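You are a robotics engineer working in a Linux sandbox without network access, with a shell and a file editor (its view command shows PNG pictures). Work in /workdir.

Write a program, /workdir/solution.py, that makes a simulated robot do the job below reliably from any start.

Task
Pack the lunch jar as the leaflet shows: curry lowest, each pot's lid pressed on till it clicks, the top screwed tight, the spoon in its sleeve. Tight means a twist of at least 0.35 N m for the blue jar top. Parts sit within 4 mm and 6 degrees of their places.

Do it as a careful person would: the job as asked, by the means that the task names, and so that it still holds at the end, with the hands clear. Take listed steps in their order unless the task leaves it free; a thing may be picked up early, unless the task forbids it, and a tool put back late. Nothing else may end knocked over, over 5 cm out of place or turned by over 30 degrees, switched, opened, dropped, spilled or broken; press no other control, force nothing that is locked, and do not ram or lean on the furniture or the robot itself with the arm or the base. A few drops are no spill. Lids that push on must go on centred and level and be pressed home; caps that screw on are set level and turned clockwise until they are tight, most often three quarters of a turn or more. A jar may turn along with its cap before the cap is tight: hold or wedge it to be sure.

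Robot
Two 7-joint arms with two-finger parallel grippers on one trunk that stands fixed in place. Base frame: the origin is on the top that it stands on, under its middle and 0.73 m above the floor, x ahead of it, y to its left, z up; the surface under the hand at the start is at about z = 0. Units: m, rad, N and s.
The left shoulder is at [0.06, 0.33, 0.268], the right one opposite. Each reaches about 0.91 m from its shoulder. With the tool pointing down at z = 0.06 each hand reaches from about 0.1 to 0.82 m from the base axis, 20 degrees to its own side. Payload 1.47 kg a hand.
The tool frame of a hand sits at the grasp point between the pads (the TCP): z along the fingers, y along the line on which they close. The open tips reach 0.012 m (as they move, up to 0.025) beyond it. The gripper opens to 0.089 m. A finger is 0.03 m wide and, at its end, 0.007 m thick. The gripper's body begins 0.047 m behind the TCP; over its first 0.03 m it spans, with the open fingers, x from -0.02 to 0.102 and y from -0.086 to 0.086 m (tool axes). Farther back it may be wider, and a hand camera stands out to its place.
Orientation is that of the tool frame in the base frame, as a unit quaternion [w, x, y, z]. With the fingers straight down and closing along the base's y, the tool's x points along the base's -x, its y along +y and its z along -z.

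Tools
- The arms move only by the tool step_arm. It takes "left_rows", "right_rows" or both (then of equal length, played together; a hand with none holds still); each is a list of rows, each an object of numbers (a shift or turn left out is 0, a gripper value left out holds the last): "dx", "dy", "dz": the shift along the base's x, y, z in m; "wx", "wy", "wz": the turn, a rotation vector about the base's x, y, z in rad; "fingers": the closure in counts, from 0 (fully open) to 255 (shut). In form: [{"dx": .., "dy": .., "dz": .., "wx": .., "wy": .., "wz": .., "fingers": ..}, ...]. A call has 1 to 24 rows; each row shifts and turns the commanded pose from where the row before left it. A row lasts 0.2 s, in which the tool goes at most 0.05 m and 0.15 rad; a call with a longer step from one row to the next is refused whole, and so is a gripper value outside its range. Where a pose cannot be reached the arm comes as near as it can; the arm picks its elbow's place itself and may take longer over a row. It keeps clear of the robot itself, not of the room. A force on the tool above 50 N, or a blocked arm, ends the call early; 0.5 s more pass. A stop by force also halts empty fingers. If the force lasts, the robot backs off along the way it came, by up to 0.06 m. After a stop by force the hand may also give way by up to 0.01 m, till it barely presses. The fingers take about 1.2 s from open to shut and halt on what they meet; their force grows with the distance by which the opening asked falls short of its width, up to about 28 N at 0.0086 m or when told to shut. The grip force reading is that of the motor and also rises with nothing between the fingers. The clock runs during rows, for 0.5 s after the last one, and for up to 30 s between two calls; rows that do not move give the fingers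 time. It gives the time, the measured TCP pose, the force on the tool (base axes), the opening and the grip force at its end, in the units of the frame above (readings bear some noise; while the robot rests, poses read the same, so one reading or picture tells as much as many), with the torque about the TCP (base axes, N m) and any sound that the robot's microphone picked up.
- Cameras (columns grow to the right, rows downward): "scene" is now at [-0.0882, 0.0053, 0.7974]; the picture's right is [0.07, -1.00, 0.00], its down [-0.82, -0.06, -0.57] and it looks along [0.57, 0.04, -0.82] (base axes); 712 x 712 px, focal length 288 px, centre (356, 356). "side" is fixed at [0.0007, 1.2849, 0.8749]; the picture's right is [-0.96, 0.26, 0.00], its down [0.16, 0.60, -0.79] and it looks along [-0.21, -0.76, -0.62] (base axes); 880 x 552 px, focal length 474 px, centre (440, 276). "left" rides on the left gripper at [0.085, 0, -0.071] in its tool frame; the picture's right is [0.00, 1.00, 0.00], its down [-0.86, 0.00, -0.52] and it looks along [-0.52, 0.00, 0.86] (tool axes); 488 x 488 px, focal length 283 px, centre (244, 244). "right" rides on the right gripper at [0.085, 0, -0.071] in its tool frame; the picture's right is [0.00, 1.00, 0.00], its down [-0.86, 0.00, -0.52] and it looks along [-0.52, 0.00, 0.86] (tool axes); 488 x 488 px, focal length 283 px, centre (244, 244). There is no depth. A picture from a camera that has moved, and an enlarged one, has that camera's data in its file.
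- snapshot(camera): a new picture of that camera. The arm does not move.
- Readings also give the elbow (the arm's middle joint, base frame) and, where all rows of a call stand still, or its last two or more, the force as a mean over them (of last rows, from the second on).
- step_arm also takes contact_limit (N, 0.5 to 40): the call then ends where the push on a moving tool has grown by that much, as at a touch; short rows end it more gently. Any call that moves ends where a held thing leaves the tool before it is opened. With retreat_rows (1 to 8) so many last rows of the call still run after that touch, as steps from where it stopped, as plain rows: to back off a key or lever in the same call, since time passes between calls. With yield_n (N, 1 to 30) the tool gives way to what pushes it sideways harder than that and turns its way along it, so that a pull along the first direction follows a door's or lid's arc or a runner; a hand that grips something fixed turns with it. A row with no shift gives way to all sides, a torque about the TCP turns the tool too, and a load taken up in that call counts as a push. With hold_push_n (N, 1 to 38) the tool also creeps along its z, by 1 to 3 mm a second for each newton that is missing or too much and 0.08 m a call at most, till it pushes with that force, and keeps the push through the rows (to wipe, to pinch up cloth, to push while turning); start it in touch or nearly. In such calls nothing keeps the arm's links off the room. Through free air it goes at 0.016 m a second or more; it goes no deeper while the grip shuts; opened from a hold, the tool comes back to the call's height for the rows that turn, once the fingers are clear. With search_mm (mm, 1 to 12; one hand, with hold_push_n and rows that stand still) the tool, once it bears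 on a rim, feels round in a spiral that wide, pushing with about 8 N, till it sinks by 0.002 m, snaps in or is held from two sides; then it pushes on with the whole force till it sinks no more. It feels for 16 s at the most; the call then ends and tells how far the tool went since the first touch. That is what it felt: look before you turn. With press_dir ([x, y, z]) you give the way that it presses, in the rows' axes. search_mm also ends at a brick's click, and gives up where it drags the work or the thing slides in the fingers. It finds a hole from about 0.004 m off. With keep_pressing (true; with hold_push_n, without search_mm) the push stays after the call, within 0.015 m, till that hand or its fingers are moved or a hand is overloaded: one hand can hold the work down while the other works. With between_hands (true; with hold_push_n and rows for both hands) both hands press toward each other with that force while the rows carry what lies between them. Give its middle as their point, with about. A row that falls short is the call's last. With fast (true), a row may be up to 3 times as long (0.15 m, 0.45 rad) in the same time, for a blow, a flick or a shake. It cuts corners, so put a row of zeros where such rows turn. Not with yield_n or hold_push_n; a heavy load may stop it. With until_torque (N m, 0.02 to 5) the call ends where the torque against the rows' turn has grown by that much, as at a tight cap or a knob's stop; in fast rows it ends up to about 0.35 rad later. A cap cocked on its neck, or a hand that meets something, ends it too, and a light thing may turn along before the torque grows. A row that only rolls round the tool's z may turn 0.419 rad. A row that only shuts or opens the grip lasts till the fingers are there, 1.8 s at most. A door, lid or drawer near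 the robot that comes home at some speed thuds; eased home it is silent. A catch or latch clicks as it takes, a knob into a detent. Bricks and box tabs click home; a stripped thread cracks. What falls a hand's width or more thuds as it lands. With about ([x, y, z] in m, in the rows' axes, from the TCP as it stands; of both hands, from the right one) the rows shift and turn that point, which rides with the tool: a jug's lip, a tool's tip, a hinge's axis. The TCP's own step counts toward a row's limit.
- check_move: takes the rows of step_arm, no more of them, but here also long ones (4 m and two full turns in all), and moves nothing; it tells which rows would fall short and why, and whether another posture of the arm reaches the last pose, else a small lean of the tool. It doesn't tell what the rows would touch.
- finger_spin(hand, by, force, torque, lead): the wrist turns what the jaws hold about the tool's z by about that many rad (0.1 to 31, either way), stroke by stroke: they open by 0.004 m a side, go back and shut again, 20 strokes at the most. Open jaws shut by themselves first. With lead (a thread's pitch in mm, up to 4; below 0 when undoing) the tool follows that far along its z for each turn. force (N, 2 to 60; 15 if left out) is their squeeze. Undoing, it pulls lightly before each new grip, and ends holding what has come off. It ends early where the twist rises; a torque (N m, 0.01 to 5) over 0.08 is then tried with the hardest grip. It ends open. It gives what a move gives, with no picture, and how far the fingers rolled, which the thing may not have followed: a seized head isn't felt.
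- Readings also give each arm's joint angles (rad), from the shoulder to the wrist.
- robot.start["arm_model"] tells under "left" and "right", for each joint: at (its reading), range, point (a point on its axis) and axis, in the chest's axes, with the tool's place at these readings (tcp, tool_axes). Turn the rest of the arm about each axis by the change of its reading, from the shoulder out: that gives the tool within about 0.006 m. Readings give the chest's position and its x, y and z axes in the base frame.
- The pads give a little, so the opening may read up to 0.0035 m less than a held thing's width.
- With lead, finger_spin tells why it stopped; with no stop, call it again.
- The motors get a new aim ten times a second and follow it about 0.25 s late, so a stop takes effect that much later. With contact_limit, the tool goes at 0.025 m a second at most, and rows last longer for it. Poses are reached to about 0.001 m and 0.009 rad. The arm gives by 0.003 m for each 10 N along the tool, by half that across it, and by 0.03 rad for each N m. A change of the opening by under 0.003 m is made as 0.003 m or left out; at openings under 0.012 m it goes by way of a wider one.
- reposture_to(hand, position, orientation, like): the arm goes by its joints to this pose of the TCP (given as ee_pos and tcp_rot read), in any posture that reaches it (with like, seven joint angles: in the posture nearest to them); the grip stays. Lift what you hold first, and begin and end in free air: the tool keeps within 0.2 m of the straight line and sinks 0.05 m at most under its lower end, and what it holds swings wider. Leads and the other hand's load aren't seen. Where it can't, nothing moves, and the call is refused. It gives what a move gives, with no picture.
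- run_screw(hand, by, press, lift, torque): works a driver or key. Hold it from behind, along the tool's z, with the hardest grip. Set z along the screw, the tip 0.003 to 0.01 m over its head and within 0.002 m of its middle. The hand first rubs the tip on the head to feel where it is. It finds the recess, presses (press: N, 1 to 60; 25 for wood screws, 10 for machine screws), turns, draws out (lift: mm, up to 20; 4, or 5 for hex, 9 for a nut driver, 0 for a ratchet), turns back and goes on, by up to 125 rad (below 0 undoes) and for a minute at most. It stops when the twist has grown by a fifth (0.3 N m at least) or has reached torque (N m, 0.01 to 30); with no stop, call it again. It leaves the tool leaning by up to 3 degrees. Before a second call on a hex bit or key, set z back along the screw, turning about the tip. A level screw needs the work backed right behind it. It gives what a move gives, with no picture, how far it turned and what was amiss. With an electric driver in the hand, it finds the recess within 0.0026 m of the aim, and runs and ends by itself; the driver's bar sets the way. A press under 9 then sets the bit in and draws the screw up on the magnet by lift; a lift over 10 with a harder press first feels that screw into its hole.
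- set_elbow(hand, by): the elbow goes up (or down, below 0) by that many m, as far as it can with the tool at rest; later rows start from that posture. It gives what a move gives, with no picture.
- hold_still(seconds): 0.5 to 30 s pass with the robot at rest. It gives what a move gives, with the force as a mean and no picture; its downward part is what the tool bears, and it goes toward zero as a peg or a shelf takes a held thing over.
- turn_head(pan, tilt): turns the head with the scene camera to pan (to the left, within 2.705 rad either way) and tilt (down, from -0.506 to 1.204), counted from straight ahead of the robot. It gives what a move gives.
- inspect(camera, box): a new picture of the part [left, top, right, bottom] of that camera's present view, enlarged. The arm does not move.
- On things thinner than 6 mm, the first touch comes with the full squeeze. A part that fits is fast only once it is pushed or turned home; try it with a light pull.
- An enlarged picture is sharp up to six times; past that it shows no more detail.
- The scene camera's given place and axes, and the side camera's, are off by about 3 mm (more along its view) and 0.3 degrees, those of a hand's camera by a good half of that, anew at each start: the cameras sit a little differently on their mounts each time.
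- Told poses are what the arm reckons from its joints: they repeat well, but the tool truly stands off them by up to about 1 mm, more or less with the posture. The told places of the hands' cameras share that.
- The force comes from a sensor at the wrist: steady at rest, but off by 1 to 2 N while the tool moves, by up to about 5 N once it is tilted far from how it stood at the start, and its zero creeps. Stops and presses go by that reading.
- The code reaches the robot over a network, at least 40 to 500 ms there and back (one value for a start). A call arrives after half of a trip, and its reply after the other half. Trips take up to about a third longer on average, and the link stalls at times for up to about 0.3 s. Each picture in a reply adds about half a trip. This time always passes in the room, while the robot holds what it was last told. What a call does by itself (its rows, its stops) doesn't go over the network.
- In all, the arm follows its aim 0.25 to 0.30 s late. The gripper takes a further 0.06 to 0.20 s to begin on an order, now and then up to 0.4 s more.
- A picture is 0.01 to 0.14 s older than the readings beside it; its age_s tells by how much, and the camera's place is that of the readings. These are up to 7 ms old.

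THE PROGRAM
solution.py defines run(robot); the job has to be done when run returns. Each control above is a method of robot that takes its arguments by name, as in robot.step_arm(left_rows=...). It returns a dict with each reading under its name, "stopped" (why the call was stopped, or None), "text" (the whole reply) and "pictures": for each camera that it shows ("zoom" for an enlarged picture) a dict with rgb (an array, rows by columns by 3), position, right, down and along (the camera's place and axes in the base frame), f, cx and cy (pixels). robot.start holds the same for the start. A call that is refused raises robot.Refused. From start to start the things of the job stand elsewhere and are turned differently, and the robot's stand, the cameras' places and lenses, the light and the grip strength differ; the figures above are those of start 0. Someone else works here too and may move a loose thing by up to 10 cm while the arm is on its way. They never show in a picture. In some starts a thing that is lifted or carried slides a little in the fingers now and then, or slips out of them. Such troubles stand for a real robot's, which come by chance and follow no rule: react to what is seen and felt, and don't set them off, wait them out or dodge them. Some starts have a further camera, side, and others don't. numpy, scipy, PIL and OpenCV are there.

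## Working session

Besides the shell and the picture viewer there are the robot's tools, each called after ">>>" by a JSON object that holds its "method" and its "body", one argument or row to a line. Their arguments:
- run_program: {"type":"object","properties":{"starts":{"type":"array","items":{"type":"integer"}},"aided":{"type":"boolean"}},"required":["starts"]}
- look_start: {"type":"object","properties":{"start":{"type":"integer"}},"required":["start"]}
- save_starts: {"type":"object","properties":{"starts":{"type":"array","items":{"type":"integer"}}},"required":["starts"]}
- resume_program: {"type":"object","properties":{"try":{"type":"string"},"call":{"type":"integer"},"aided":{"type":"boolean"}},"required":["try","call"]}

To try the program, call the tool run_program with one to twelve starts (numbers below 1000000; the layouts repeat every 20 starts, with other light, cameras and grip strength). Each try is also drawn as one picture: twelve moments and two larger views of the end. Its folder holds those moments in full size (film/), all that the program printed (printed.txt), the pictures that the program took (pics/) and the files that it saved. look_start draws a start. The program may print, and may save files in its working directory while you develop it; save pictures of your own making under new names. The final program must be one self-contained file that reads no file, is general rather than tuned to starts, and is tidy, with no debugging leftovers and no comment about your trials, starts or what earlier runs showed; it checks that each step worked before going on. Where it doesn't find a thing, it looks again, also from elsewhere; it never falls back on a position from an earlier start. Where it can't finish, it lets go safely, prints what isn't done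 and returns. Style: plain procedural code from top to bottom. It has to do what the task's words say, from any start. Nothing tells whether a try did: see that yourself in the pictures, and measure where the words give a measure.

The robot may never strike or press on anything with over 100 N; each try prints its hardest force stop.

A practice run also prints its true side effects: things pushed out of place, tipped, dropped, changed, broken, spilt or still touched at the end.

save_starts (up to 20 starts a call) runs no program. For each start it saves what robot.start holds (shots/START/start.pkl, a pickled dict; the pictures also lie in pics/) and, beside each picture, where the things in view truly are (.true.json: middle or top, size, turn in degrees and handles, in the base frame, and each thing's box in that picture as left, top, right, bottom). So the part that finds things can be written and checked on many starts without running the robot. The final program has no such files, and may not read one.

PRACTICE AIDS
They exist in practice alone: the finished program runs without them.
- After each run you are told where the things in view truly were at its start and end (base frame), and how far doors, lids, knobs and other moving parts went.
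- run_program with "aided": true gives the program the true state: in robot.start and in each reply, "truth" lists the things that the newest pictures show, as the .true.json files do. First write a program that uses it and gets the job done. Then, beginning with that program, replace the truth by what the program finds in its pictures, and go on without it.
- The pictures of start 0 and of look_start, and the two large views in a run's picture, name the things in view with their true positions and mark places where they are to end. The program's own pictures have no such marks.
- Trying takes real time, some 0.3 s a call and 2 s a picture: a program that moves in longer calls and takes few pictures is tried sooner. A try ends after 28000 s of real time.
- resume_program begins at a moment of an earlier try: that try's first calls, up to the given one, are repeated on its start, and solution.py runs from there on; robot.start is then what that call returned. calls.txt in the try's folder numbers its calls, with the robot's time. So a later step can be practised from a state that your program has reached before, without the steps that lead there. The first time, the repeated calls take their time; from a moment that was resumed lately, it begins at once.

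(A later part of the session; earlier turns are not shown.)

>>> {"method": "run_program", "body": {
  "starts": [332,333,334,335,336,337,338,339,340,341,342,343],
  "aided": false
}}

```text
start 332: the program ran to its end; ended at 581 s after 283 calls; force stops 0; side effects: none; picture: runs/065_start332/film.png
truly, at the start (base frame, m): lunch jar middle [0.364, -0.011, 0.064], turned 179.0 degrees; yellow curry pot middle [0.235, 0.125, 0.032], turned -90.0 degrees; green rice pot middle [0.362, 0.163, 0.03], turned -13.0 degrees; red relish pot middle [0.235, -0.145, 0.025], turned -90.0 degrees; lunch spoon middle [0.365, -0.264, 0.076], turned -90.0 degrees; yellow pot lid middle [0.21, 0.308, 0.019], turned 48.0 degrees; green pot lid middle [0.369, 0.292, 0.019], turned 67.0 degrees; red pot lid middle [0.255, -0.315, 0.019], turned 75.0 degrees; blue jar top middle [0.367, -0.168, 0.039], turned -90.0 degrees; lunch jar leaflet middle [0.565, 0.287, 0.133], turned -88.0 degrees; hand mill leaflet middle [0.577, -0.22, 0.133], turned -90.0 degrees; beech board middle [0.3, 0.0, 0.021], turned -90.0 degrees
truly, at the end (base frame, m): lunch jar middle [0.364, -0.01, 0.064], turned 178.0 degrees; yellow curry pot middle [0.372, -0.01, 0.04], turned -125.0 degrees; green rice pot middle [0.371, -0.01, 0.082], turned -45.0 degrees; red relish pot middle [0.372, -0.01, 0.117], turned 178.0 degrees; lunch spoon middle [0.313, -0.008, 0.088], turned 177.0 degrees; yellow pot lid middle [0.372, -0.01, 0.057], turned -2.0 degrees; green pot lid middle [0.371, -0.01, 0.097], turned -2.0 degrees; red pot lid middle [0.372, -0.01, 0.127], turned -2.0 degrees; blue jar top middle [0.371, -0.01, 0.131], turned -84.0 degrees
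Trouble: the red lid is not where it was

start 333: the program ran to its end; ended at 1004 s after 416 calls; force stops 0; side effects: none; picture: runs/065_start333/film.png
truly, at the start (base frame, m): lunch jar middle [0.265, 0.043, 0.064], turned -90.0 degrees; yellow curry pot middle [0.235, 0.175, 0.032], turned -90.0 degrees; green rice pot middle [0.381, 0.116, 0.03], turned 86.0 degrees; red relish pot middle [0.235, -0.095, 0.025], turned -90.0 degrees; lunch spoon middle [0.365, -0.214, 0.076], turned -90.0 degrees; yellow pot lid middle [0.22, 0.279, 0.019], turned 87.0 degrees; green pot lid middle [0.338, 0.297, 0.019], turned 93.0 degrees; red pot lid middle [0.223, -0.231, 0.019], turned -68.0 degrees; blue jar top middle [0.365, -0.095, 0.039], turned -90.0 degrees; hand mill leaflet middle [0.577, -0.17, 0.133], turned -90.0 degrees; lunch jar leaflet middle [0.566, 0.277, 0.133], turned -87.0 degrees; beech board middle [0.3, 0.05, 0.021], turned -90.0 degrees
truly, at the end (base frame, m): lunch jar middle [0.265, 0.044, 0.064], turned -91.0 degrees; yellow curry pot middle [0.265, 0.051, 0.04], turned -92.0 degrees; green rice pot middle [0.266, 0.051, 0.082], turned -42.0 degrees; red relish pot middle [0.266, 0.052, 0.117], turned -121.0 degrees; lunch spoon middle [0.264, -0.008, 0.088], turned -91.0 degrees; yellow pot lid middle [0.265, 0.051, 0.057], turned 88.0 degrees; green pot lid middle [0.266, 0.051, 0.097], turned -92.0 degrees; red pot lid middle [0.266, 0.052, 0.127], turned -92.0 degrees; blue jar top middle [0.266, 0.051, 0.131], turned -55.0 degrees
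Trouble: the red lid slipped from the fingers
Trouble: the spoon slipped from the fingers
Trouble: the spoon slipped from the fingers

start 334: the program ran to its end; ended at 657 s after 294 calls; force stops 0; side effects: none; picture: runs/065_start334/film.png
truly, at the start (base frame, m): lunch jar middle [0.265, -0.007, 0.064], turned -90.0 degrees; yellow curry pot middle [0.235, 0.125, 0.032], turned -90.0 degrees; green rice pot middle [0.416, 0.123, 0.03], turned -5.0 degrees; red relish pot middle [0.235, -0.145, 0.025], turned -90.0 degrees; lunch spoon middle [0.365, -0.264, 0.076], turned -90.0 degrees; yellow pot lid middle [0.221, 0.307, 0.019], turned 115.0 degrees; green pot lid middle [0.365, 0.25, 0.019], turned -90.0 degrees; red pot lid middle [0.195, -0.276, 0.019], turned -146.0 degrees; blue jar top middle [0.395, -0.178, 0.039], turned 115.0 degrees; hand mill leaflet middle [0.577, -0.22, 0.133], turned -90.0 degrees; lunch jar leaflet middle [0.577, 0.22, 0.133], turned -90.0 degrees; beech board middle [0.3, 0.0, 0.021], turned -90.0 degrees
truly, at the end (base frame, m): lunch jar middle [0.267, -0.008, 0.064], turned -93.0 degrees; yellow curry pot middle [0.267, -0.001, 0.04], turned -97.0 degrees; green rice pot middle [0.267, 0.0, 0.082], turned -158.0 degrees; red relish pot middle [0.268, 0.0, 0.117], turned 27.0 degrees; lunch spoon middle [0.264, -0.061, 0.088], turned -93.0 degrees; yellow pot lid middle [0.267, -0.001, 0.057], turned -94.0 degrees; green pot lid middle [0.267, 0.0, 0.097], turned 87.0 degrees; red pot lid middle [0.268, 0.0, 0.127], turned -93.0 degrees; blue jar top middle [0.268, -0.001, 0.131], turned 115.0 degrees
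Trouble: the top slipped from the fingers

start 335: the program ran to its end; ended at 623 s after 307 calls; force stops 0; side effects: none; picture: runs/065_start335/film.png
truly, at the start (base frame, m): lunch jar middle [0.314, -0.05, 0.064], turned -88.0 degrees; yellow curry pot middle [0.281, 0.081, 0.032], turned -88.0 degrees; green rice pot middle [0.446, 0.035, 0.03], turned 13.0 degrees; red relish pot middle [0.288, -0.189, 0.025], turned -88.0 degrees; lunch spoon middle [0.421, -0.305, 0.076], turned -88.0 degrees; yellow pot lid middle [0.205, 0.191, 0.017], turned 81.0 degrees; green pot lid middle [0.349, 0.255, 0.019], turned -174.0 degrees; red pot lid middle [0.253, -0.362, 0.019], turned -106.0 degrees; blue jar top middle [0.453, -0.124, 0.039], turned -168.0 degrees; hand mill leaflet middle [0.627, -0.27, 0.133], turned -90.0 degrees; beech board middle [0.349, -0.042, 0.021], turned -88.0 degrees; lunch jar leaflet middle [0.63, 0.182, 0.133], turned -89.0 degrees
truly, at the end (base frame, m): lunch jar middle [0.314, -0.048, 0.064], turned -89.0 degrees; yellow curry pot middle [0.314, -0.042, 0.04], turned -120.0 degrees; green rice pot middle [0.314, -0.041, 0.082], turned -106.0 degrees; red relish pot middle [0.316, -0.042, 0.117], turned -87.0 degrees; lunch spoon middle [0.316, -0.1, 0.088], turned -89.0 degrees; yellow pot lid middle [0.314, -0.042, 0.057], turned 92.0 degrees; green pot lid middle [0.314, -0.041, 0.097], turned -89.0 degrees; red pot lid middle [0.316, -0.042, 0.127], turned -89.0 degrees; blue jar top middle [0.314, -0.041, 0.131], turned -138.0 degrees
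Trouble: the green lid slipped from the fingers
Trouble: the green lid did not go into its pot

start 336: the program ran to its end; ended at 492 s after 270 calls; force stops 0; side effects: none; picture: runs/065_start336/film.png
truly, at the start (base frame, m): lunch jar middle [0.315, 0.043, 0.064], turned -90.0 degrees; yellow curry pot middle [0.285, 0.175, 0.032], turned -90.0 degrees; green rice pot middle [0.457, 0.092, 0.03], turned 160.0 degrees; red relish pot middle [0.285, -0.095, 0.025], turned -90.0 degrees; lunch spoon middle [0.415, -0.214, 0.076], turned -90.0 degrees; yellow pot lid middle [0.281, 0.357, 0.019], turned -150.0 degrees; green pot lid middle [0.439, 0.292, 0.019], turned 147.0 degrees; red pot lid middle [0.236, -0.24, 0.019], turned -91.0 degrees; blue jar top middle [0.428, -0.097, 0.039], turned 4.0 degrees; lunch jar leaflet middle [0.627, 0.27, 0.133], turned -90.0 degrees; beech board middle [0.35, 0.05, 0.021], turned -90.0 degrees; hand mill leaflet middle [0.627, -0.17, 0.133], turned -90.0 degrees
truly, at the end (base frame, m): lunch jar middle [0.315, 0.044, 0.064], turned -92.0 degrees; yellow curry pot middle [0.316, 0.051, 0.04], turned -92.0 degrees; green rice pot middle [0.315, 0.051, 0.082], turned 128.0 degrees; red relish pot middle [0.316, 0.051, 0.117], turned -92.0 degrees; lunch spoon middle [0.313, -0.007, 0.088], turned -92.0 degrees; yellow pot lid middle [0.316, 0.051, 0.057], turned -92.0 degrees; green pot lid middle [0.315, 0.051, 0.097], turned 88.0 degrees; red pot lid middle [0.316, 0.051, 0.127], turned -92.0 degrees; blue jar top middle [0.315, 0.051, 0.131], turned 38.0 degrees

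start 337: the program ran to its end; ended at 509 s after 282 calls; force stops 0; side effects: none; picture: runs/065_start337/film.png
truly, at the start (base frame, m): lunch jar middle [0.264, 0.035, 0.064], turned -90.0 degrees; yellow curry pot middle [0.233, 0.167, 0.032], turned -90.0 degrees; green rice pot middle [0.409, 0.135, 0.03], turned -104.0 degrees; red relish pot middle [0.234, -0.103, 0.025], turned -90.0 degrees; lunch spoon middle [0.365, -0.221, 0.076], turned -90.0 degrees; yellow pot lid middle [0.234, 0.311, 0.019], turned -93.0 degrees; green pot lid middle [0.397, 0.314, 0.019], turned 5.0 degrees; red pot lid middle [0.187, -0.245, 0.019], turned 132.0 degrees; blue jar top middle [0.364, -0.102, 0.039], turned -90.0 degrees; lunch jar leaflet middle [0.577, 0.27, 0.133], turned -90.0 degrees; hand mill leaflet middle [0.577, -0.17, 0.133], turned -90.0 degrees; beech board middle [0.298, 0.043, 0.021], turned -90.0 degrees
truly, at the end (base frame, m): lunch jar middle [0.264, 0.037, 0.064], turned -89.0 degrees; yellow curry pot middle [0.263, 0.044, 0.04], turned -89.0 degrees; green rice pot middle [0.264, 0.043, 0.082], turned -45.0 degrees; red relish pot middle [0.264, 0.043, 0.117], turned -119.0 degrees; lunch spoon middle [0.265, -0.015, 0.088], turned -89.0 degrees; yellow pot lid middle [0.263, 0.044, 0.057], turned -90.0 degrees; green pot lid middle [0.264, 0.043, 0.097], turned 90.0 degrees; red pot lid middle [0.264, 0.043, 0.127], turned -89.0 degrees; blue jar top middle [0.264, 0.044, 0.131], turned -56.0 degrees
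Trouble: the red lid is not where it was

start 338: the program ran to its end; ended at 625 s after 317 calls; force stops 0; side effects: none; picture: runs/065_start338/film.png
truly, at the start (base frame, m): lunch jar middle [0.265, -0.057, 0.064], turned -90.0 degrees; yellow curry pot middle [0.235, 0.075, 0.032], turned -90.0 degrees; green rice pot middle [0.365, 0.075, 0.03], turned -90.0 degrees; red relish pot middle [0.235, -0.195, 0.025], turned -90.0 degrees; lunch spoon middle [0.365, -0.314, 0.076], turned -90.0 degrees; yellow pot lid middle [0.261, 0.262, 0.019], turned 172.0 degrees; green pot lid middle [0.41, 0.266, 0.019], turned -12.0 degrees; red pot lid middle [0.235, -0.318, 0.019], turned -90.0 degrees; blue jar top middle [0.366, -0.223, 0.039], turned 21.0 degrees; hand mill leaflet middle [0.577, -0.27, 0.133], turned -90.0 degrees; lunch jar leaflet middle [0.577, 0.17, 0.133], turned -90.0 degrees; beech board middle [0.3, -0.05, 0.021], turned -90.0 degrees
truly, at the end (base frame, m): lunch jar middle [0.265, -0.055, 0.064], turned -92.0 degrees; yellow curry pot middle [0.265, -0.047, 0.04], turned -92.0 degrees; green rice pot middle [0.265, -0.047, 0.082], turned -153.0 degrees; red relish pot middle [0.266, -0.048, 0.117], turned -62.0 degrees; lunch spoon middle [0.264, -0.106, 0.088], turned -92.0 degrees; yellow pot lid middle [0.265, -0.047, 0.057], turned -93.0 degrees; green pot lid middle [0.265, -0.047, 0.097], turned -93.0 degrees; red pot lid middle [0.266, -0.048, 0.127], turned -92.0 degrees; blue jar top middle [0.265, -0.048, 0.131], turned 55.0 degrees
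Trouble: the red lid slipped from the fingers
Trouble: the top slipped from the fingers

start 339: the program ran to its end; ended at 541 s after 290 calls; force stops 0; side effects: none; picture: runs/065_start339/film.png
truly, at the start (base frame, m): lunch jar middle [0.315, -0.057, 0.064], turned -90.0 degrees; yellow curry pot middle [0.285, 0.075, 0.032], turned -90.0 degrees; green rice pot middle [0.45, 0.014, 0.03], turned -78.0 degrees; red relish pot middle [0.285, -0.195, 0.025], turned -90.0 degrees; lunch spoon middle [0.415, -0.314, 0.076], turned -90.0 degrees; yellow pot lid middle [0.257, 0.237, 0.019], turned 167.0 degrees; green pot lid middle [0.425, 0.273, 0.019], turned -106.0 degrees; red pot lid middle [0.275, -0.366, 0.019], turned 127.0 degrees; blue jar top middle [0.46, -0.105, 0.039], turned -179.0 degrees; hand mill leaflet middle [0.627, -0.27, 0.133], turned -90.0 degrees; beech board middle [0.35, -0.05, 0.021], turned -90.0 degrees; lunch jar leaflet middle [0.627, 0.17, 0.133], turned -90.0 degrees
truly, at the end (base frame, m): lunch jar middle [0.315, -0.055, 0.064], turned -91.0 degrees; yellow curry pot middle [0.315, -0.048, 0.04], turned -91.0 degrees; green rice pot middle [0.315, -0.048, 0.082], turned -50.0 degrees; red relish pot middle [0.316, -0.048, 0.117], turned -92.0 degrees; lunch spoon middle [0.314, -0.107, 0.088], turned -92.0 degrees; yellow pot lid middle [0.315, -0.048, 0.057], turned -92.0 degrees; green pot lid middle [0.315, -0.048, 0.097], turned -92.0 degrees; red pot lid middle [0.316, -0.048, 0.127], turned 88.0 degrees; blue jar top middle [0.315, -0.048, 0.131], turned -143.0 degrees
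Trouble: the yellow lid slipped from the fingers

start 340: the program ran to its end; ended at 499 s after 278 calls; force stops 0; side effects: none; picture: runs/065_start340/film.png
truly, at the start (base frame, m): lunch jar middle [0.265, -0.007, 0.064], turned -90.0 degrees; yellow curry pot middle [0.235, 0.125, 0.032], turned -90.0 degrees; green rice pot middle [0.355, 0.134, 0.03], turned 89.0 degrees; red relish pot middle [0.235, -0.145, 0.025], turned -90.0 degrees; lunch spoon middle [0.365, -0.264, 0.076], turned -90.0 degrees; yellow pot lid middle [0.235, 0.25, 0.019], turned -90.0 degrees; green pot lid middle [0.371, 0.268, 0.019], turned 39.0 degrees; red pot lid middle [0.235, -0.268, 0.019], turned -90.0 degrees; blue jar top middle [0.379, -0.156, 0.039], turned 175.0 degrees; hand mill leaflet middle [0.577, -0.22, 0.133], turned -90.0 degrees; lunch jar leaflet middle [0.567, 0.284, 0.133], turned -92.0 degrees; beech board middle [0.3, 0.0, 0.021], turned -90.0 degrees
truly, at the end (base frame, m): lunch jar middle [0.265, -0.006, 0.064], turned -92.0 degrees; yellow curry pot middle [0.265, 0.002, 0.04], turned -93.0 degrees; green rice pot middle [0.265, 0.001, 0.082], turned -3.0 degrees; red relish pot middle [0.265, 0.001, 0.117], turned -92.0 degrees; lunch spoon middle [0.263, -0.057, 0.088], turned -92.0 degrees; yellow pot lid middle [0.265, 0.002, 0.057], turned -92.0 degrees; green pot lid middle [0.265, 0.001, 0.097], turned -92.0 degrees; red pot lid middle [0.265, 0.001, 0.127], turned -92.0 degrees; blue jar top middle [0.265, 0.001, 0.131], turned -152.0 degrees

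start 341: the program ran to its end; ended at 511 s after 269 calls; force stops 0; side effects: none; picture: runs/065_start341/film.png
truly, at the start (base frame, m): lunch jar middle [0.339, -0.062, 0.064], turned -165.0 degrees; yellow curry pot middle [0.235, 0.075, 0.032], turned -90.0 degrees; green rice pot middle [0.415, 0.067, 0.03], turned 93.0 degrees; red relish pot middle [0.235, -0.195, 0.025], turned -90.0 degrees; lunch spoon middle [0.365, -0.314, 0.076], turned -90.0 degrees; yellow pot lid middle [0.245, 0.252, 0.019], turned 59.0 degrees; green pot lid middle [0.414, 0.243, 0.019], turned -91.0 degrees; red pot lid middle [0.267, -0.351, 0.019], turned 6.0 degrees; blue jar top middle [0.391, -0.198, 0.039], turned -84.0 degrees; hand mill leaflet middle [0.577, -0.27, 0.133], turned -90.0 degrees; beech board middle [0.3, -0.05, 0.021], turned -90.0 degrees; lunch jar leaflet middle [0.577, 0.17, 0.133], turned -90.0 degrees
truly, at the end (base frame, m): lunch jar middle [0.34, -0.061, 0.064], turned -166.0 degrees; yellow curry pot middle [0.347, -0.059, 0.04], turned -137.0 degrees; green rice pot middle [0.348, -0.06, 0.082], turned 46.0 degrees; red relish pot middle [0.347, -0.059, 0.117], turned 44.0 degrees; lunch spoon middle [0.29, -0.073, 0.088], turned -167.0 degrees; yellow pot lid middle [0.347, -0.059, 0.057], turned 13.0 degrees; green pot lid middle [0.348, -0.06, 0.097], turned -167.0 degrees; red pot lid middle [0.347, -0.059, 0.127], turned -166.0 degrees; blue jar top middle [0.347, -0.059, 0.131], turned -51.0 degrees

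start 342: the program ran to its end; ended at 646 s after 294 calls; force stops 0; side effects: none; picture: runs/065_start342/film.png
truly, at the start (base frame, m): lunch jar middle [0.315, 0.043, 0.064], turned -90.0 degrees; yellow curry pot middle [0.285, 0.175, 0.032], turned -90.0 degrees; green rice pot middle [0.442, 0.078, 0.03], turned -24.0 degrees; red relish pot middle [0.285, -0.095, 0.025], turned -90.0 degrees; lunch spoon middle [0.415, -0.214, 0.076], turned -90.0 degrees; yellow pot lid middle [0.23, 0.286, 0.019], turned -170.0 degrees; green pot lid middle [0.457, 0.282, 0.019], turned 90.0 degrees; red pot lid middle [0.207, -0.223, 0.016], turned -79.0 degrees; blue jar top middle [0.439, -0.121, 0.039], turned -171.0 degrees; hand mill leaflet middle [0.627, -0.17, 0.133], turned -90.0 degrees; beech board middle [0.35, 0.05, 0.021], turned -90.0 degrees; lunch jar leaflet middle [0.629, 0.314, 0.133], turned -90.0 degrees
truly, at the end (base frame, m): lunch jar middle [0.315, 0.045, 0.064], turned -90.0 degrees; yellow curry pot middle [0.315, 0.053, 0.04], turned -91.0 degrees; green rice pot middle [0.315, 0.052, 0.082], turned -115.0 degrees; red relish pot middle [0.315, 0.052, 0.117], turned -92.0 degrees; lunch spoon middle [0.315, -0.006, 0.088], turned -90.0 degrees; yellow pot lid middle [0.315, 0.053, 0.057], turned -91.0 degrees; green pot lid middle [0.315, 0.052, 0.097], turned -91.0 degrees; red pot lid middle [0.315, 0.052, 0.127], turned -91.0 degrees; blue jar top middle [0.315, 0.052, 0.131], turned -138.0 degrees
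Trouble: the red lid slipped from the fingers

start 343: the program ran to its end; ended at 511 s after 277 calls; force stops 0; side effects: none; picture: runs/065_start343/film.png
truly, at the start (base frame, m): lunch jar middle [0.313, 0.042, 0.064], turned -90.0 degrees; yellow curry pot middle [0.283, 0.174, 0.032], turned -90.0 degrees; green rice pot middle [0.448, 0.077, 0.03], turned -123.0 degrees; red relish pot middle [0.283, -0.096, 0.025], turned -90.0 degrees; lunch spoon middle [0.414, -0.215, 0.076], turned -90.0 degrees; yellow pot lid middle [0.266, 0.316, 0.019], turned -124.0 degrees; green pot lid middle [0.442, 0.361, 0.019], turned -137.0 degrees; red pot lid middle [0.237, -0.262, 0.019], turned -139.0 degrees; blue jar top middle [0.413, -0.096, 0.039], turned -90.0 degrees; hand mill leaflet middle [0.627, -0.17, 0.133], turned -90.0 degrees; beech board middle [0.348, 0.049, 0.021], turned -90.0 degrees; lunch jar leaflet middle [0.627, 0.27, 0.133], turned -90.0 degrees
truly, at the end (base frame, m): lunch jar middle [0.313, 0.044, 0.064], turned -92.0 degrees; yellow curry pot middle [0.314, 0.052, 0.04], turned -92.0 degrees; green rice pot middle [0.314, 0.051, 0.082], turned 144.0 degrees; red relish pot middle [0.313, 0.051, 0.117], turned -93.0 degrees; lunch spoon middle [0.312, -0.008, 0.088], turned -92.0 degrees; yellow pot lid middle [0.314, 0.052, 0.057], turned -93.0 degrees; green pot lid middle [0.314, 0.051, 0.097], turned 88.0 degrees; red pot lid middle [0.313, 0.051, 0.127], turned 87.0 degrees; blue jar top middle [0.313, 0.051, 0.131], turned -59.0 degrees
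```

```bash
cd /workdir && ls runs/065_start333 && head -c 1500 runs/065_start333/calls.txt && echo ... && tail -n 5 runs/065_start333/calls.txt && echo && for d in runs/064_start3* runs/065_start3*; do echo "$d clicks=$(grep -ci click $d/calls.txt) slips=$(grep -c slipped $d/printed.txt) notdone=$(grep -ci 'not done' $d/printed.txt)"; done; grep -nE "0\.55|TIGHT|click" solution.py | head -40
```

```text
calls.txt
film
film.png
pics
printed.txt
solution.py
1 3.0 s reposture_to
2 5.9 s reposture_to
3 7.4 s turn_head
4 7.8 s snapshot
5 8.7 s inspect
6 16.9 s step_arm
7 19.6 s reposture_to
8 20.0 s snapshot
9 23.9 s reposture_to
10 24.4 s snapshot
11 28.2 s reposture_to
12 28.7 s snapshot
13 33.1 s step_arm
14 34.7 s step_arm
15 37.9 s reposture_to
16 41.2 s reposture_to
17 41.7 s snapshot
18 46.4 s reposture_to
19 46.8 s snapshot
20 50.7 s reposture_to
21 51.1 s snapshot
22 54.7 s step_arm
23 57.1 s reposture_to
24 61.5 s reposture_to
25 63.1 s step_arm
26 63.5 s snapshot
27 66.2 s hold_still
28 69.6 s step_arm
29 70.0 s snapshot
30 74.7 s step_arm
31 76.5 s step_arm
32 78.0 s step_arm
33 79.5 s hold_still
34 80.1 s snapshot
35 84.7 s step_arm
36 86.7 s reposture_to
37 87.1 s snapshot
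38 90.2 s step_arm
39 94.4 s step_arm
40 94.8 s snapshot
41 100.5 s step_arm
42 101.7 s step_arm
43 103.4 s step_arm
44 104.8 s step_arm
45 106.5 s step_arm
46 107.8 s reposture_to
47 109.0 s step_arm
48 109.5 s snapshot
49 113.7 s step_arm
50 114.1 s snapshot
51 118.6 s step_arm
52 121.2 s step_arm
53 122.6 s step_arm
54 124.5 s step_arm
55 125.7 s reposture_to
56 127.0 s step_arm
57 127.4 s snapshot
58 130.0 s hold_still
59 133.3 s step_arm
60 133.7 s snapshot
61 138.2 s step_arm
62 140.0 s step_arm
63 141.4 s step_arm
64 142.9 s hold_still
65 143.3 s snapshot
66 147.4 s step_arm
67 150.1 s reposture_to
68 150.6 s snapshot
69 154.7 s step_arm
70 156.9 s step_arm
71 157.4 s snapshot
72 164.8 s step_arm
73 165.9 s step_arm
74 169.5 s step_arm
75 170...
412 996.1 s reposture_to
413 998.0 s step_arm
414 998.4 s snapshot
415 1000.3 s step_arm
416 1003.5 s reposture_to

runs/064_start320 clicks=0 slips=0 notdone=0
runs/064_start321 clicks=0 slips=0 notdone=0
runs/064_start322 clicks=0 slips=0 notdone=0
runs/064_start323 clicks=0 slips=0 notdone=0
runs/064_start324 clicks=0 slips=2 notdone=0
runs/064_start325 clicks=0 slips=0 notdone=0
runs/064_start326 clicks=0 slips=1 notdone=0
runs/064_start327 clicks=0 slips=2 notdone=0
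runs/064_start328 clicks=0 slips=0 notdone=0
runs/064_start329 clicks=0 slips=0 notdone=0
runs/064_start330 clicks=0 slips=0 notdone=0
runs/064_start331 clicks=0 slips=1 notdone=0
runs/065_start332 clicks=0 slips=0 notdone=0
runs/065_start333 clicks=0 slips=3 notdone=0
runs/065_start334 clicks=0 slips=1 notdone=0
runs/065_start335 clicks=0 slips=1 notdone=0
runs/065_start336 clicks=0 slips=0 notdone=0
runs/065_start337 clicks=0 slips=0 notdone=0
runs/065_start338 clicks=0 slips=2 notdone=0
runs/065_start339 clicks=0 slips=1 notdone=0
runs/065_start340 clicks=0 slips=0 notdone=0
runs/065_start341 clicks=0 slips=0 notdone=0
runs/065_start342 clicks=0 slips=1 notdone=0
runs/065_start343 clicks=0 slips=0 notdone=0
3:Each lid is taken by its bar, set into its pot and pressed till it clicks; the
32:TIGHTENING = 0.55   # N m, well over the 0.35 that counts as tight
69:fastened = set()  # the lids that have clicked, and the top once it is tight
557:             (0, BOWL_WIDTH * np.cos(a), BOWL_LENGTH * np.sin(a)), ANY, colour] for a in np.linspace(0.55, 3.05, 24)]
1187:    """Press a level lid home with both fingertips till it clicks; if it does not, take it up again."""
1201:        raise RuntimeError(f"the {lid} did not click")
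1306:        if twist >= TIGHTENING:
1310:    if twist < TIGHTENING or measure(look(robot, hand), "top", 0.006)["position"][2] > BOARD_TOP + TOP_SEAT + 0.004:
1458:            pick_up_spoon(robot, HANDS, (-1, 1), (0.0, 0.22, -0.22, 0.4, -0.4, 0.55, -0.55))
```

View /workdir/runs/065_start333/film.png

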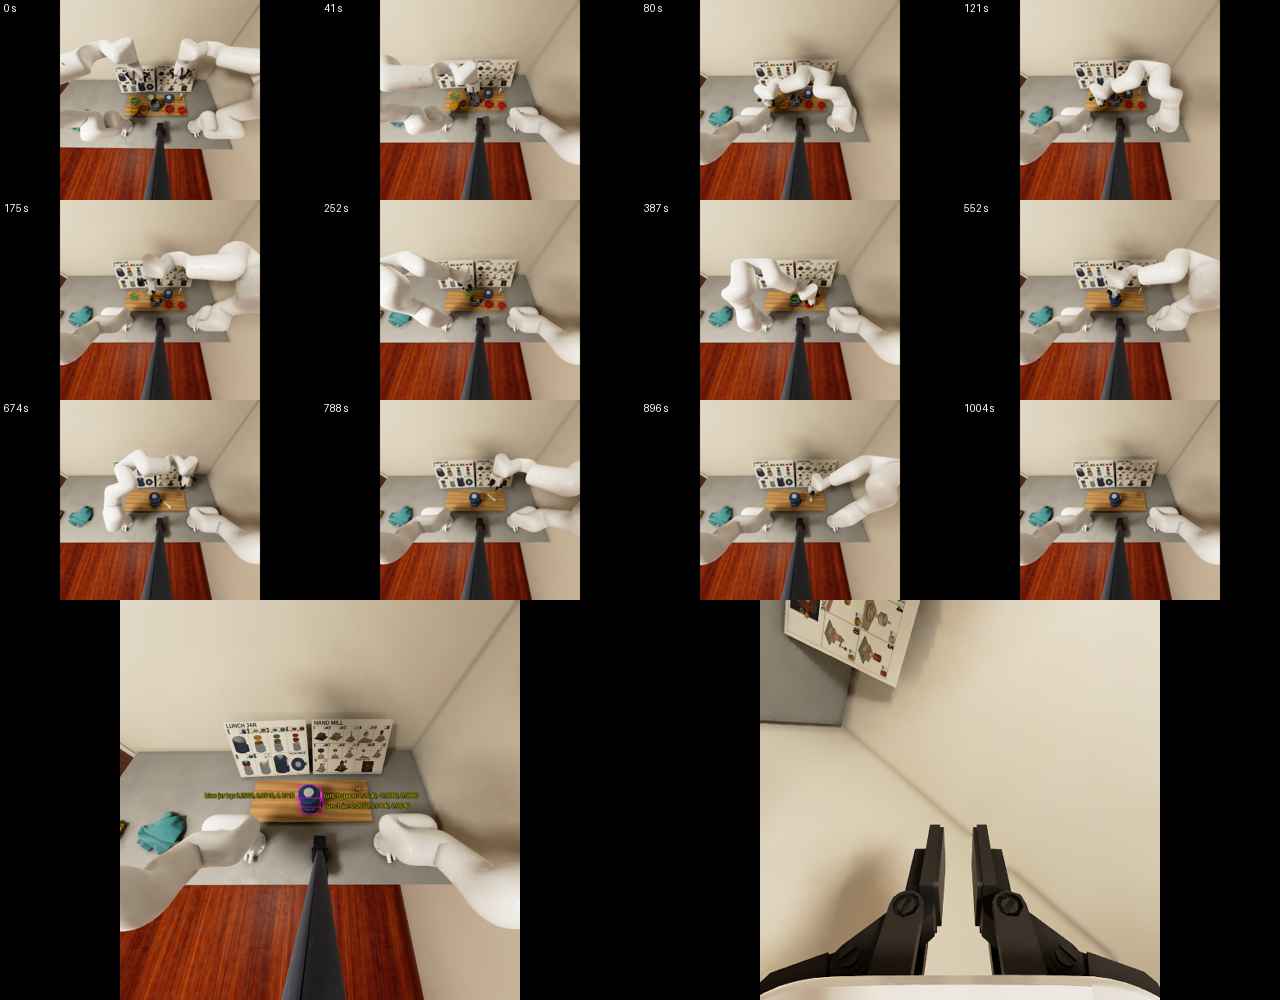

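```bash
cd /workdir && sed -n 1183,1205p solution.py && echo ... && sed -n 1275,1316p solution.py && echo ... && sed -n 1490,1539p solution.py && cat runs/064_start3*/printed.txt runs/065_start3*/printed.txt | sort | uniq -c | sort -rn && cmp solution.py runs/065_start333/solution.py && cmp solution.py runs/064_start320/solution.py && echo same
```

```text
    lift_by(robot, hand, 0.04)


def press_lid(robot, colour):
    """Press a level lid home with both fingertips till it clicks; if it does not, take it up again."""
    lid, depth = colour + " lid", RECESS_DEPTH - 0.0015
    hand = hover_over_lid(robot, lid, depth, (), f"to press the {lid}")
    if tilt_of(world[lid]["axes"]) < 0.07 and world[lid]["position"][2] < BOARD_TOP + lid_seat(colour) + 0.005:
        straddle_bar(robot, hand, lid, depth)
        for force in (20, 28):
            step(robot, hand, [{}] * 8, hold_push_n=force, yield_n=1)
            if "snap" in " ".join(sounds):
                fastened.add(lid)
                break
        lift_by(robot, hand, 0.04)
    if lid not in fastened:
        take_lid(robot, colour)
    if lid not in fastened:
        raise RuntimeError(f"the {lid} did not click")


def stow_pot(robot, colour):
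    """Carry a closed pot by its lid's bar and stand it in the jar, the bar in line with the sleeve."""
...
    middle, axes = tool_pose(hand)
    for _ in range(6):
        clamp_knob(robot, hand)
        stopped = step(robot, hand, [{"wz": -0.15}] * 24, hold_push_n=6, until_torque=0.2)["stopped"]
        turned = (yaw_of(axes) - yaw_of(tool_pose(hand)[1]) + 0.3) % (2 * np.pi) - 0.3
        sunk = UP * THREAD_PITCH * turned / (2 * np.pi)
        if stopped and (world["top"]["position"] - sunk)[2] > BOARD_TOP + TOP_SEAT + 0.004:
            step(robot, hand, [{"wz": (turned + 0.5) / 24}] * 24, hold_push_n=3)
            set_fingers(robot, hand, KNOB_OPENING)
            raise RuntimeError("the top jammed on its thread and was turned back")
        world["top"]["position"], middle = world["top"]["position"] - sunk, middle - sunk
        set_fingers(robot, hand, KNOB_OPENING)
        step(robot, hand, [{"dz": 0.002}] + [{"wz": turned / 12}] * 12)
        go_to(robot, hand, middle, axes)
        if stopped:
            return
    raise RuntimeError("the top's thread does not take")


def screw_top(robot):
    """Run the top down, then tighten it in small steps against the wrist's torque reading.

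    A growing push keeps the jar from turning along.
    """
    hand = reach_top(robot, "to turn the top", roll=1.8)
    run_top_down(robot, hand)
    idle = readings[hand + "_torque"][2]
    clamp_knob(robot, hand)
    for push in np.linspace(12, 30, 14):
        reply = step(robot, hand, [{"wz": -0.03}] * 2 + [{}] * 2, hold_push_n=float(push))
        twist = reply[hand + "_torque"][2] - idle
        if twist >= TIGHTENING:
            break
    set_fingers(robot, hand, KNOB_OPENING)
    lift_by(robot, hand, 0.04)
    if twist < TIGHTENING or measure(look(robot, hand), "top", 0.006)["position"][2] > BOARD_TOP + TOP_SEAT + 0.004:
        raise RuntimeError("the top did not get tight on its seat")
    fastened.add("top")


def hover_over_spoon(robot, spoon, hands, turns, height, purpose):
    """Hold a hand over the upright spoon's bowl, the camera turned from its hollow side by one of some angles."""
...
            steps.append((f"press the {lid} home", press_lid, colour))
        if pot not in resting_on:
            steps.append((f"stand the {pot} in the jar", stow_pot, colour))
    if "top" not in resting_on:
        steps.append(("set the top on the jar", set_top))
    if "top" not in fastened:
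        steps.append(("screw the top tight", screw_top))
    if "spoon" not in resting_on:
        steps.append(("put the spoon in its sleeve", sheathe_spoon))
    return steps


def draw_back(robot, for_good):
    """Take the hands out of the way.  A load is put back at its second trouble, or when the work ends."""
    for hand in HANDS:
        rise_to(robot, hand, 0.26)
    if held:
        held["troubles"] += 1
        if held["troubles"] > 1 or for_good:
            put_back(robot)
    for hand in HANDS:
        if hand != held.get("hand"):
            park(robot, hand)


def start_afresh(robot):
    """Begin with what the robot tells of itself, and with nothing known of the things."""
    for memory in (readings, world, held, resting_on, fastened, fallen, sounds, tried):
        memory.clear()
    lost.update(ROUND_THINGS)
    head_error[:] = 0.0
    readings.update(robot.start)
    load_arms(robot.start)


def run(robot):
    start_afresh(robot)
    for tries_left in range(TROUBLES, -1, -1):
        try:
            draw_back(robot, for_good=not tries_left)
            if not (tries_left and still_to_do()):
                break
            survey(robot)
            while still_to_do():
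                _, action, *arguments = still_to_do()[0]
                action(robot, *arguments)
        except (RuntimeError, robot.Refused) as trouble:
            print(f"Trouble: {trouble}"[:120])
    for words, *_ in still_to_do():
        print("Not done:", words)
      5 Trouble: the green lid slipped from the fingers
      4 Trouble: the red lid slipped from the fingers
      3 Trouble: the spoon slipped from the fingers
      3 Trouble: the red lid is not where it was
      2 Trouble: the top slipped from the fingers
      2 Trouble: the green lid did not go into its pot
      1 Trouble: the yellow lid slipped from the fingers
      1 Trouble: the yellow lid is not where it was
      1 Trouble: the green lid is not where it was
      1 Trouble: the fingers did not close on the yellow lid
same
```

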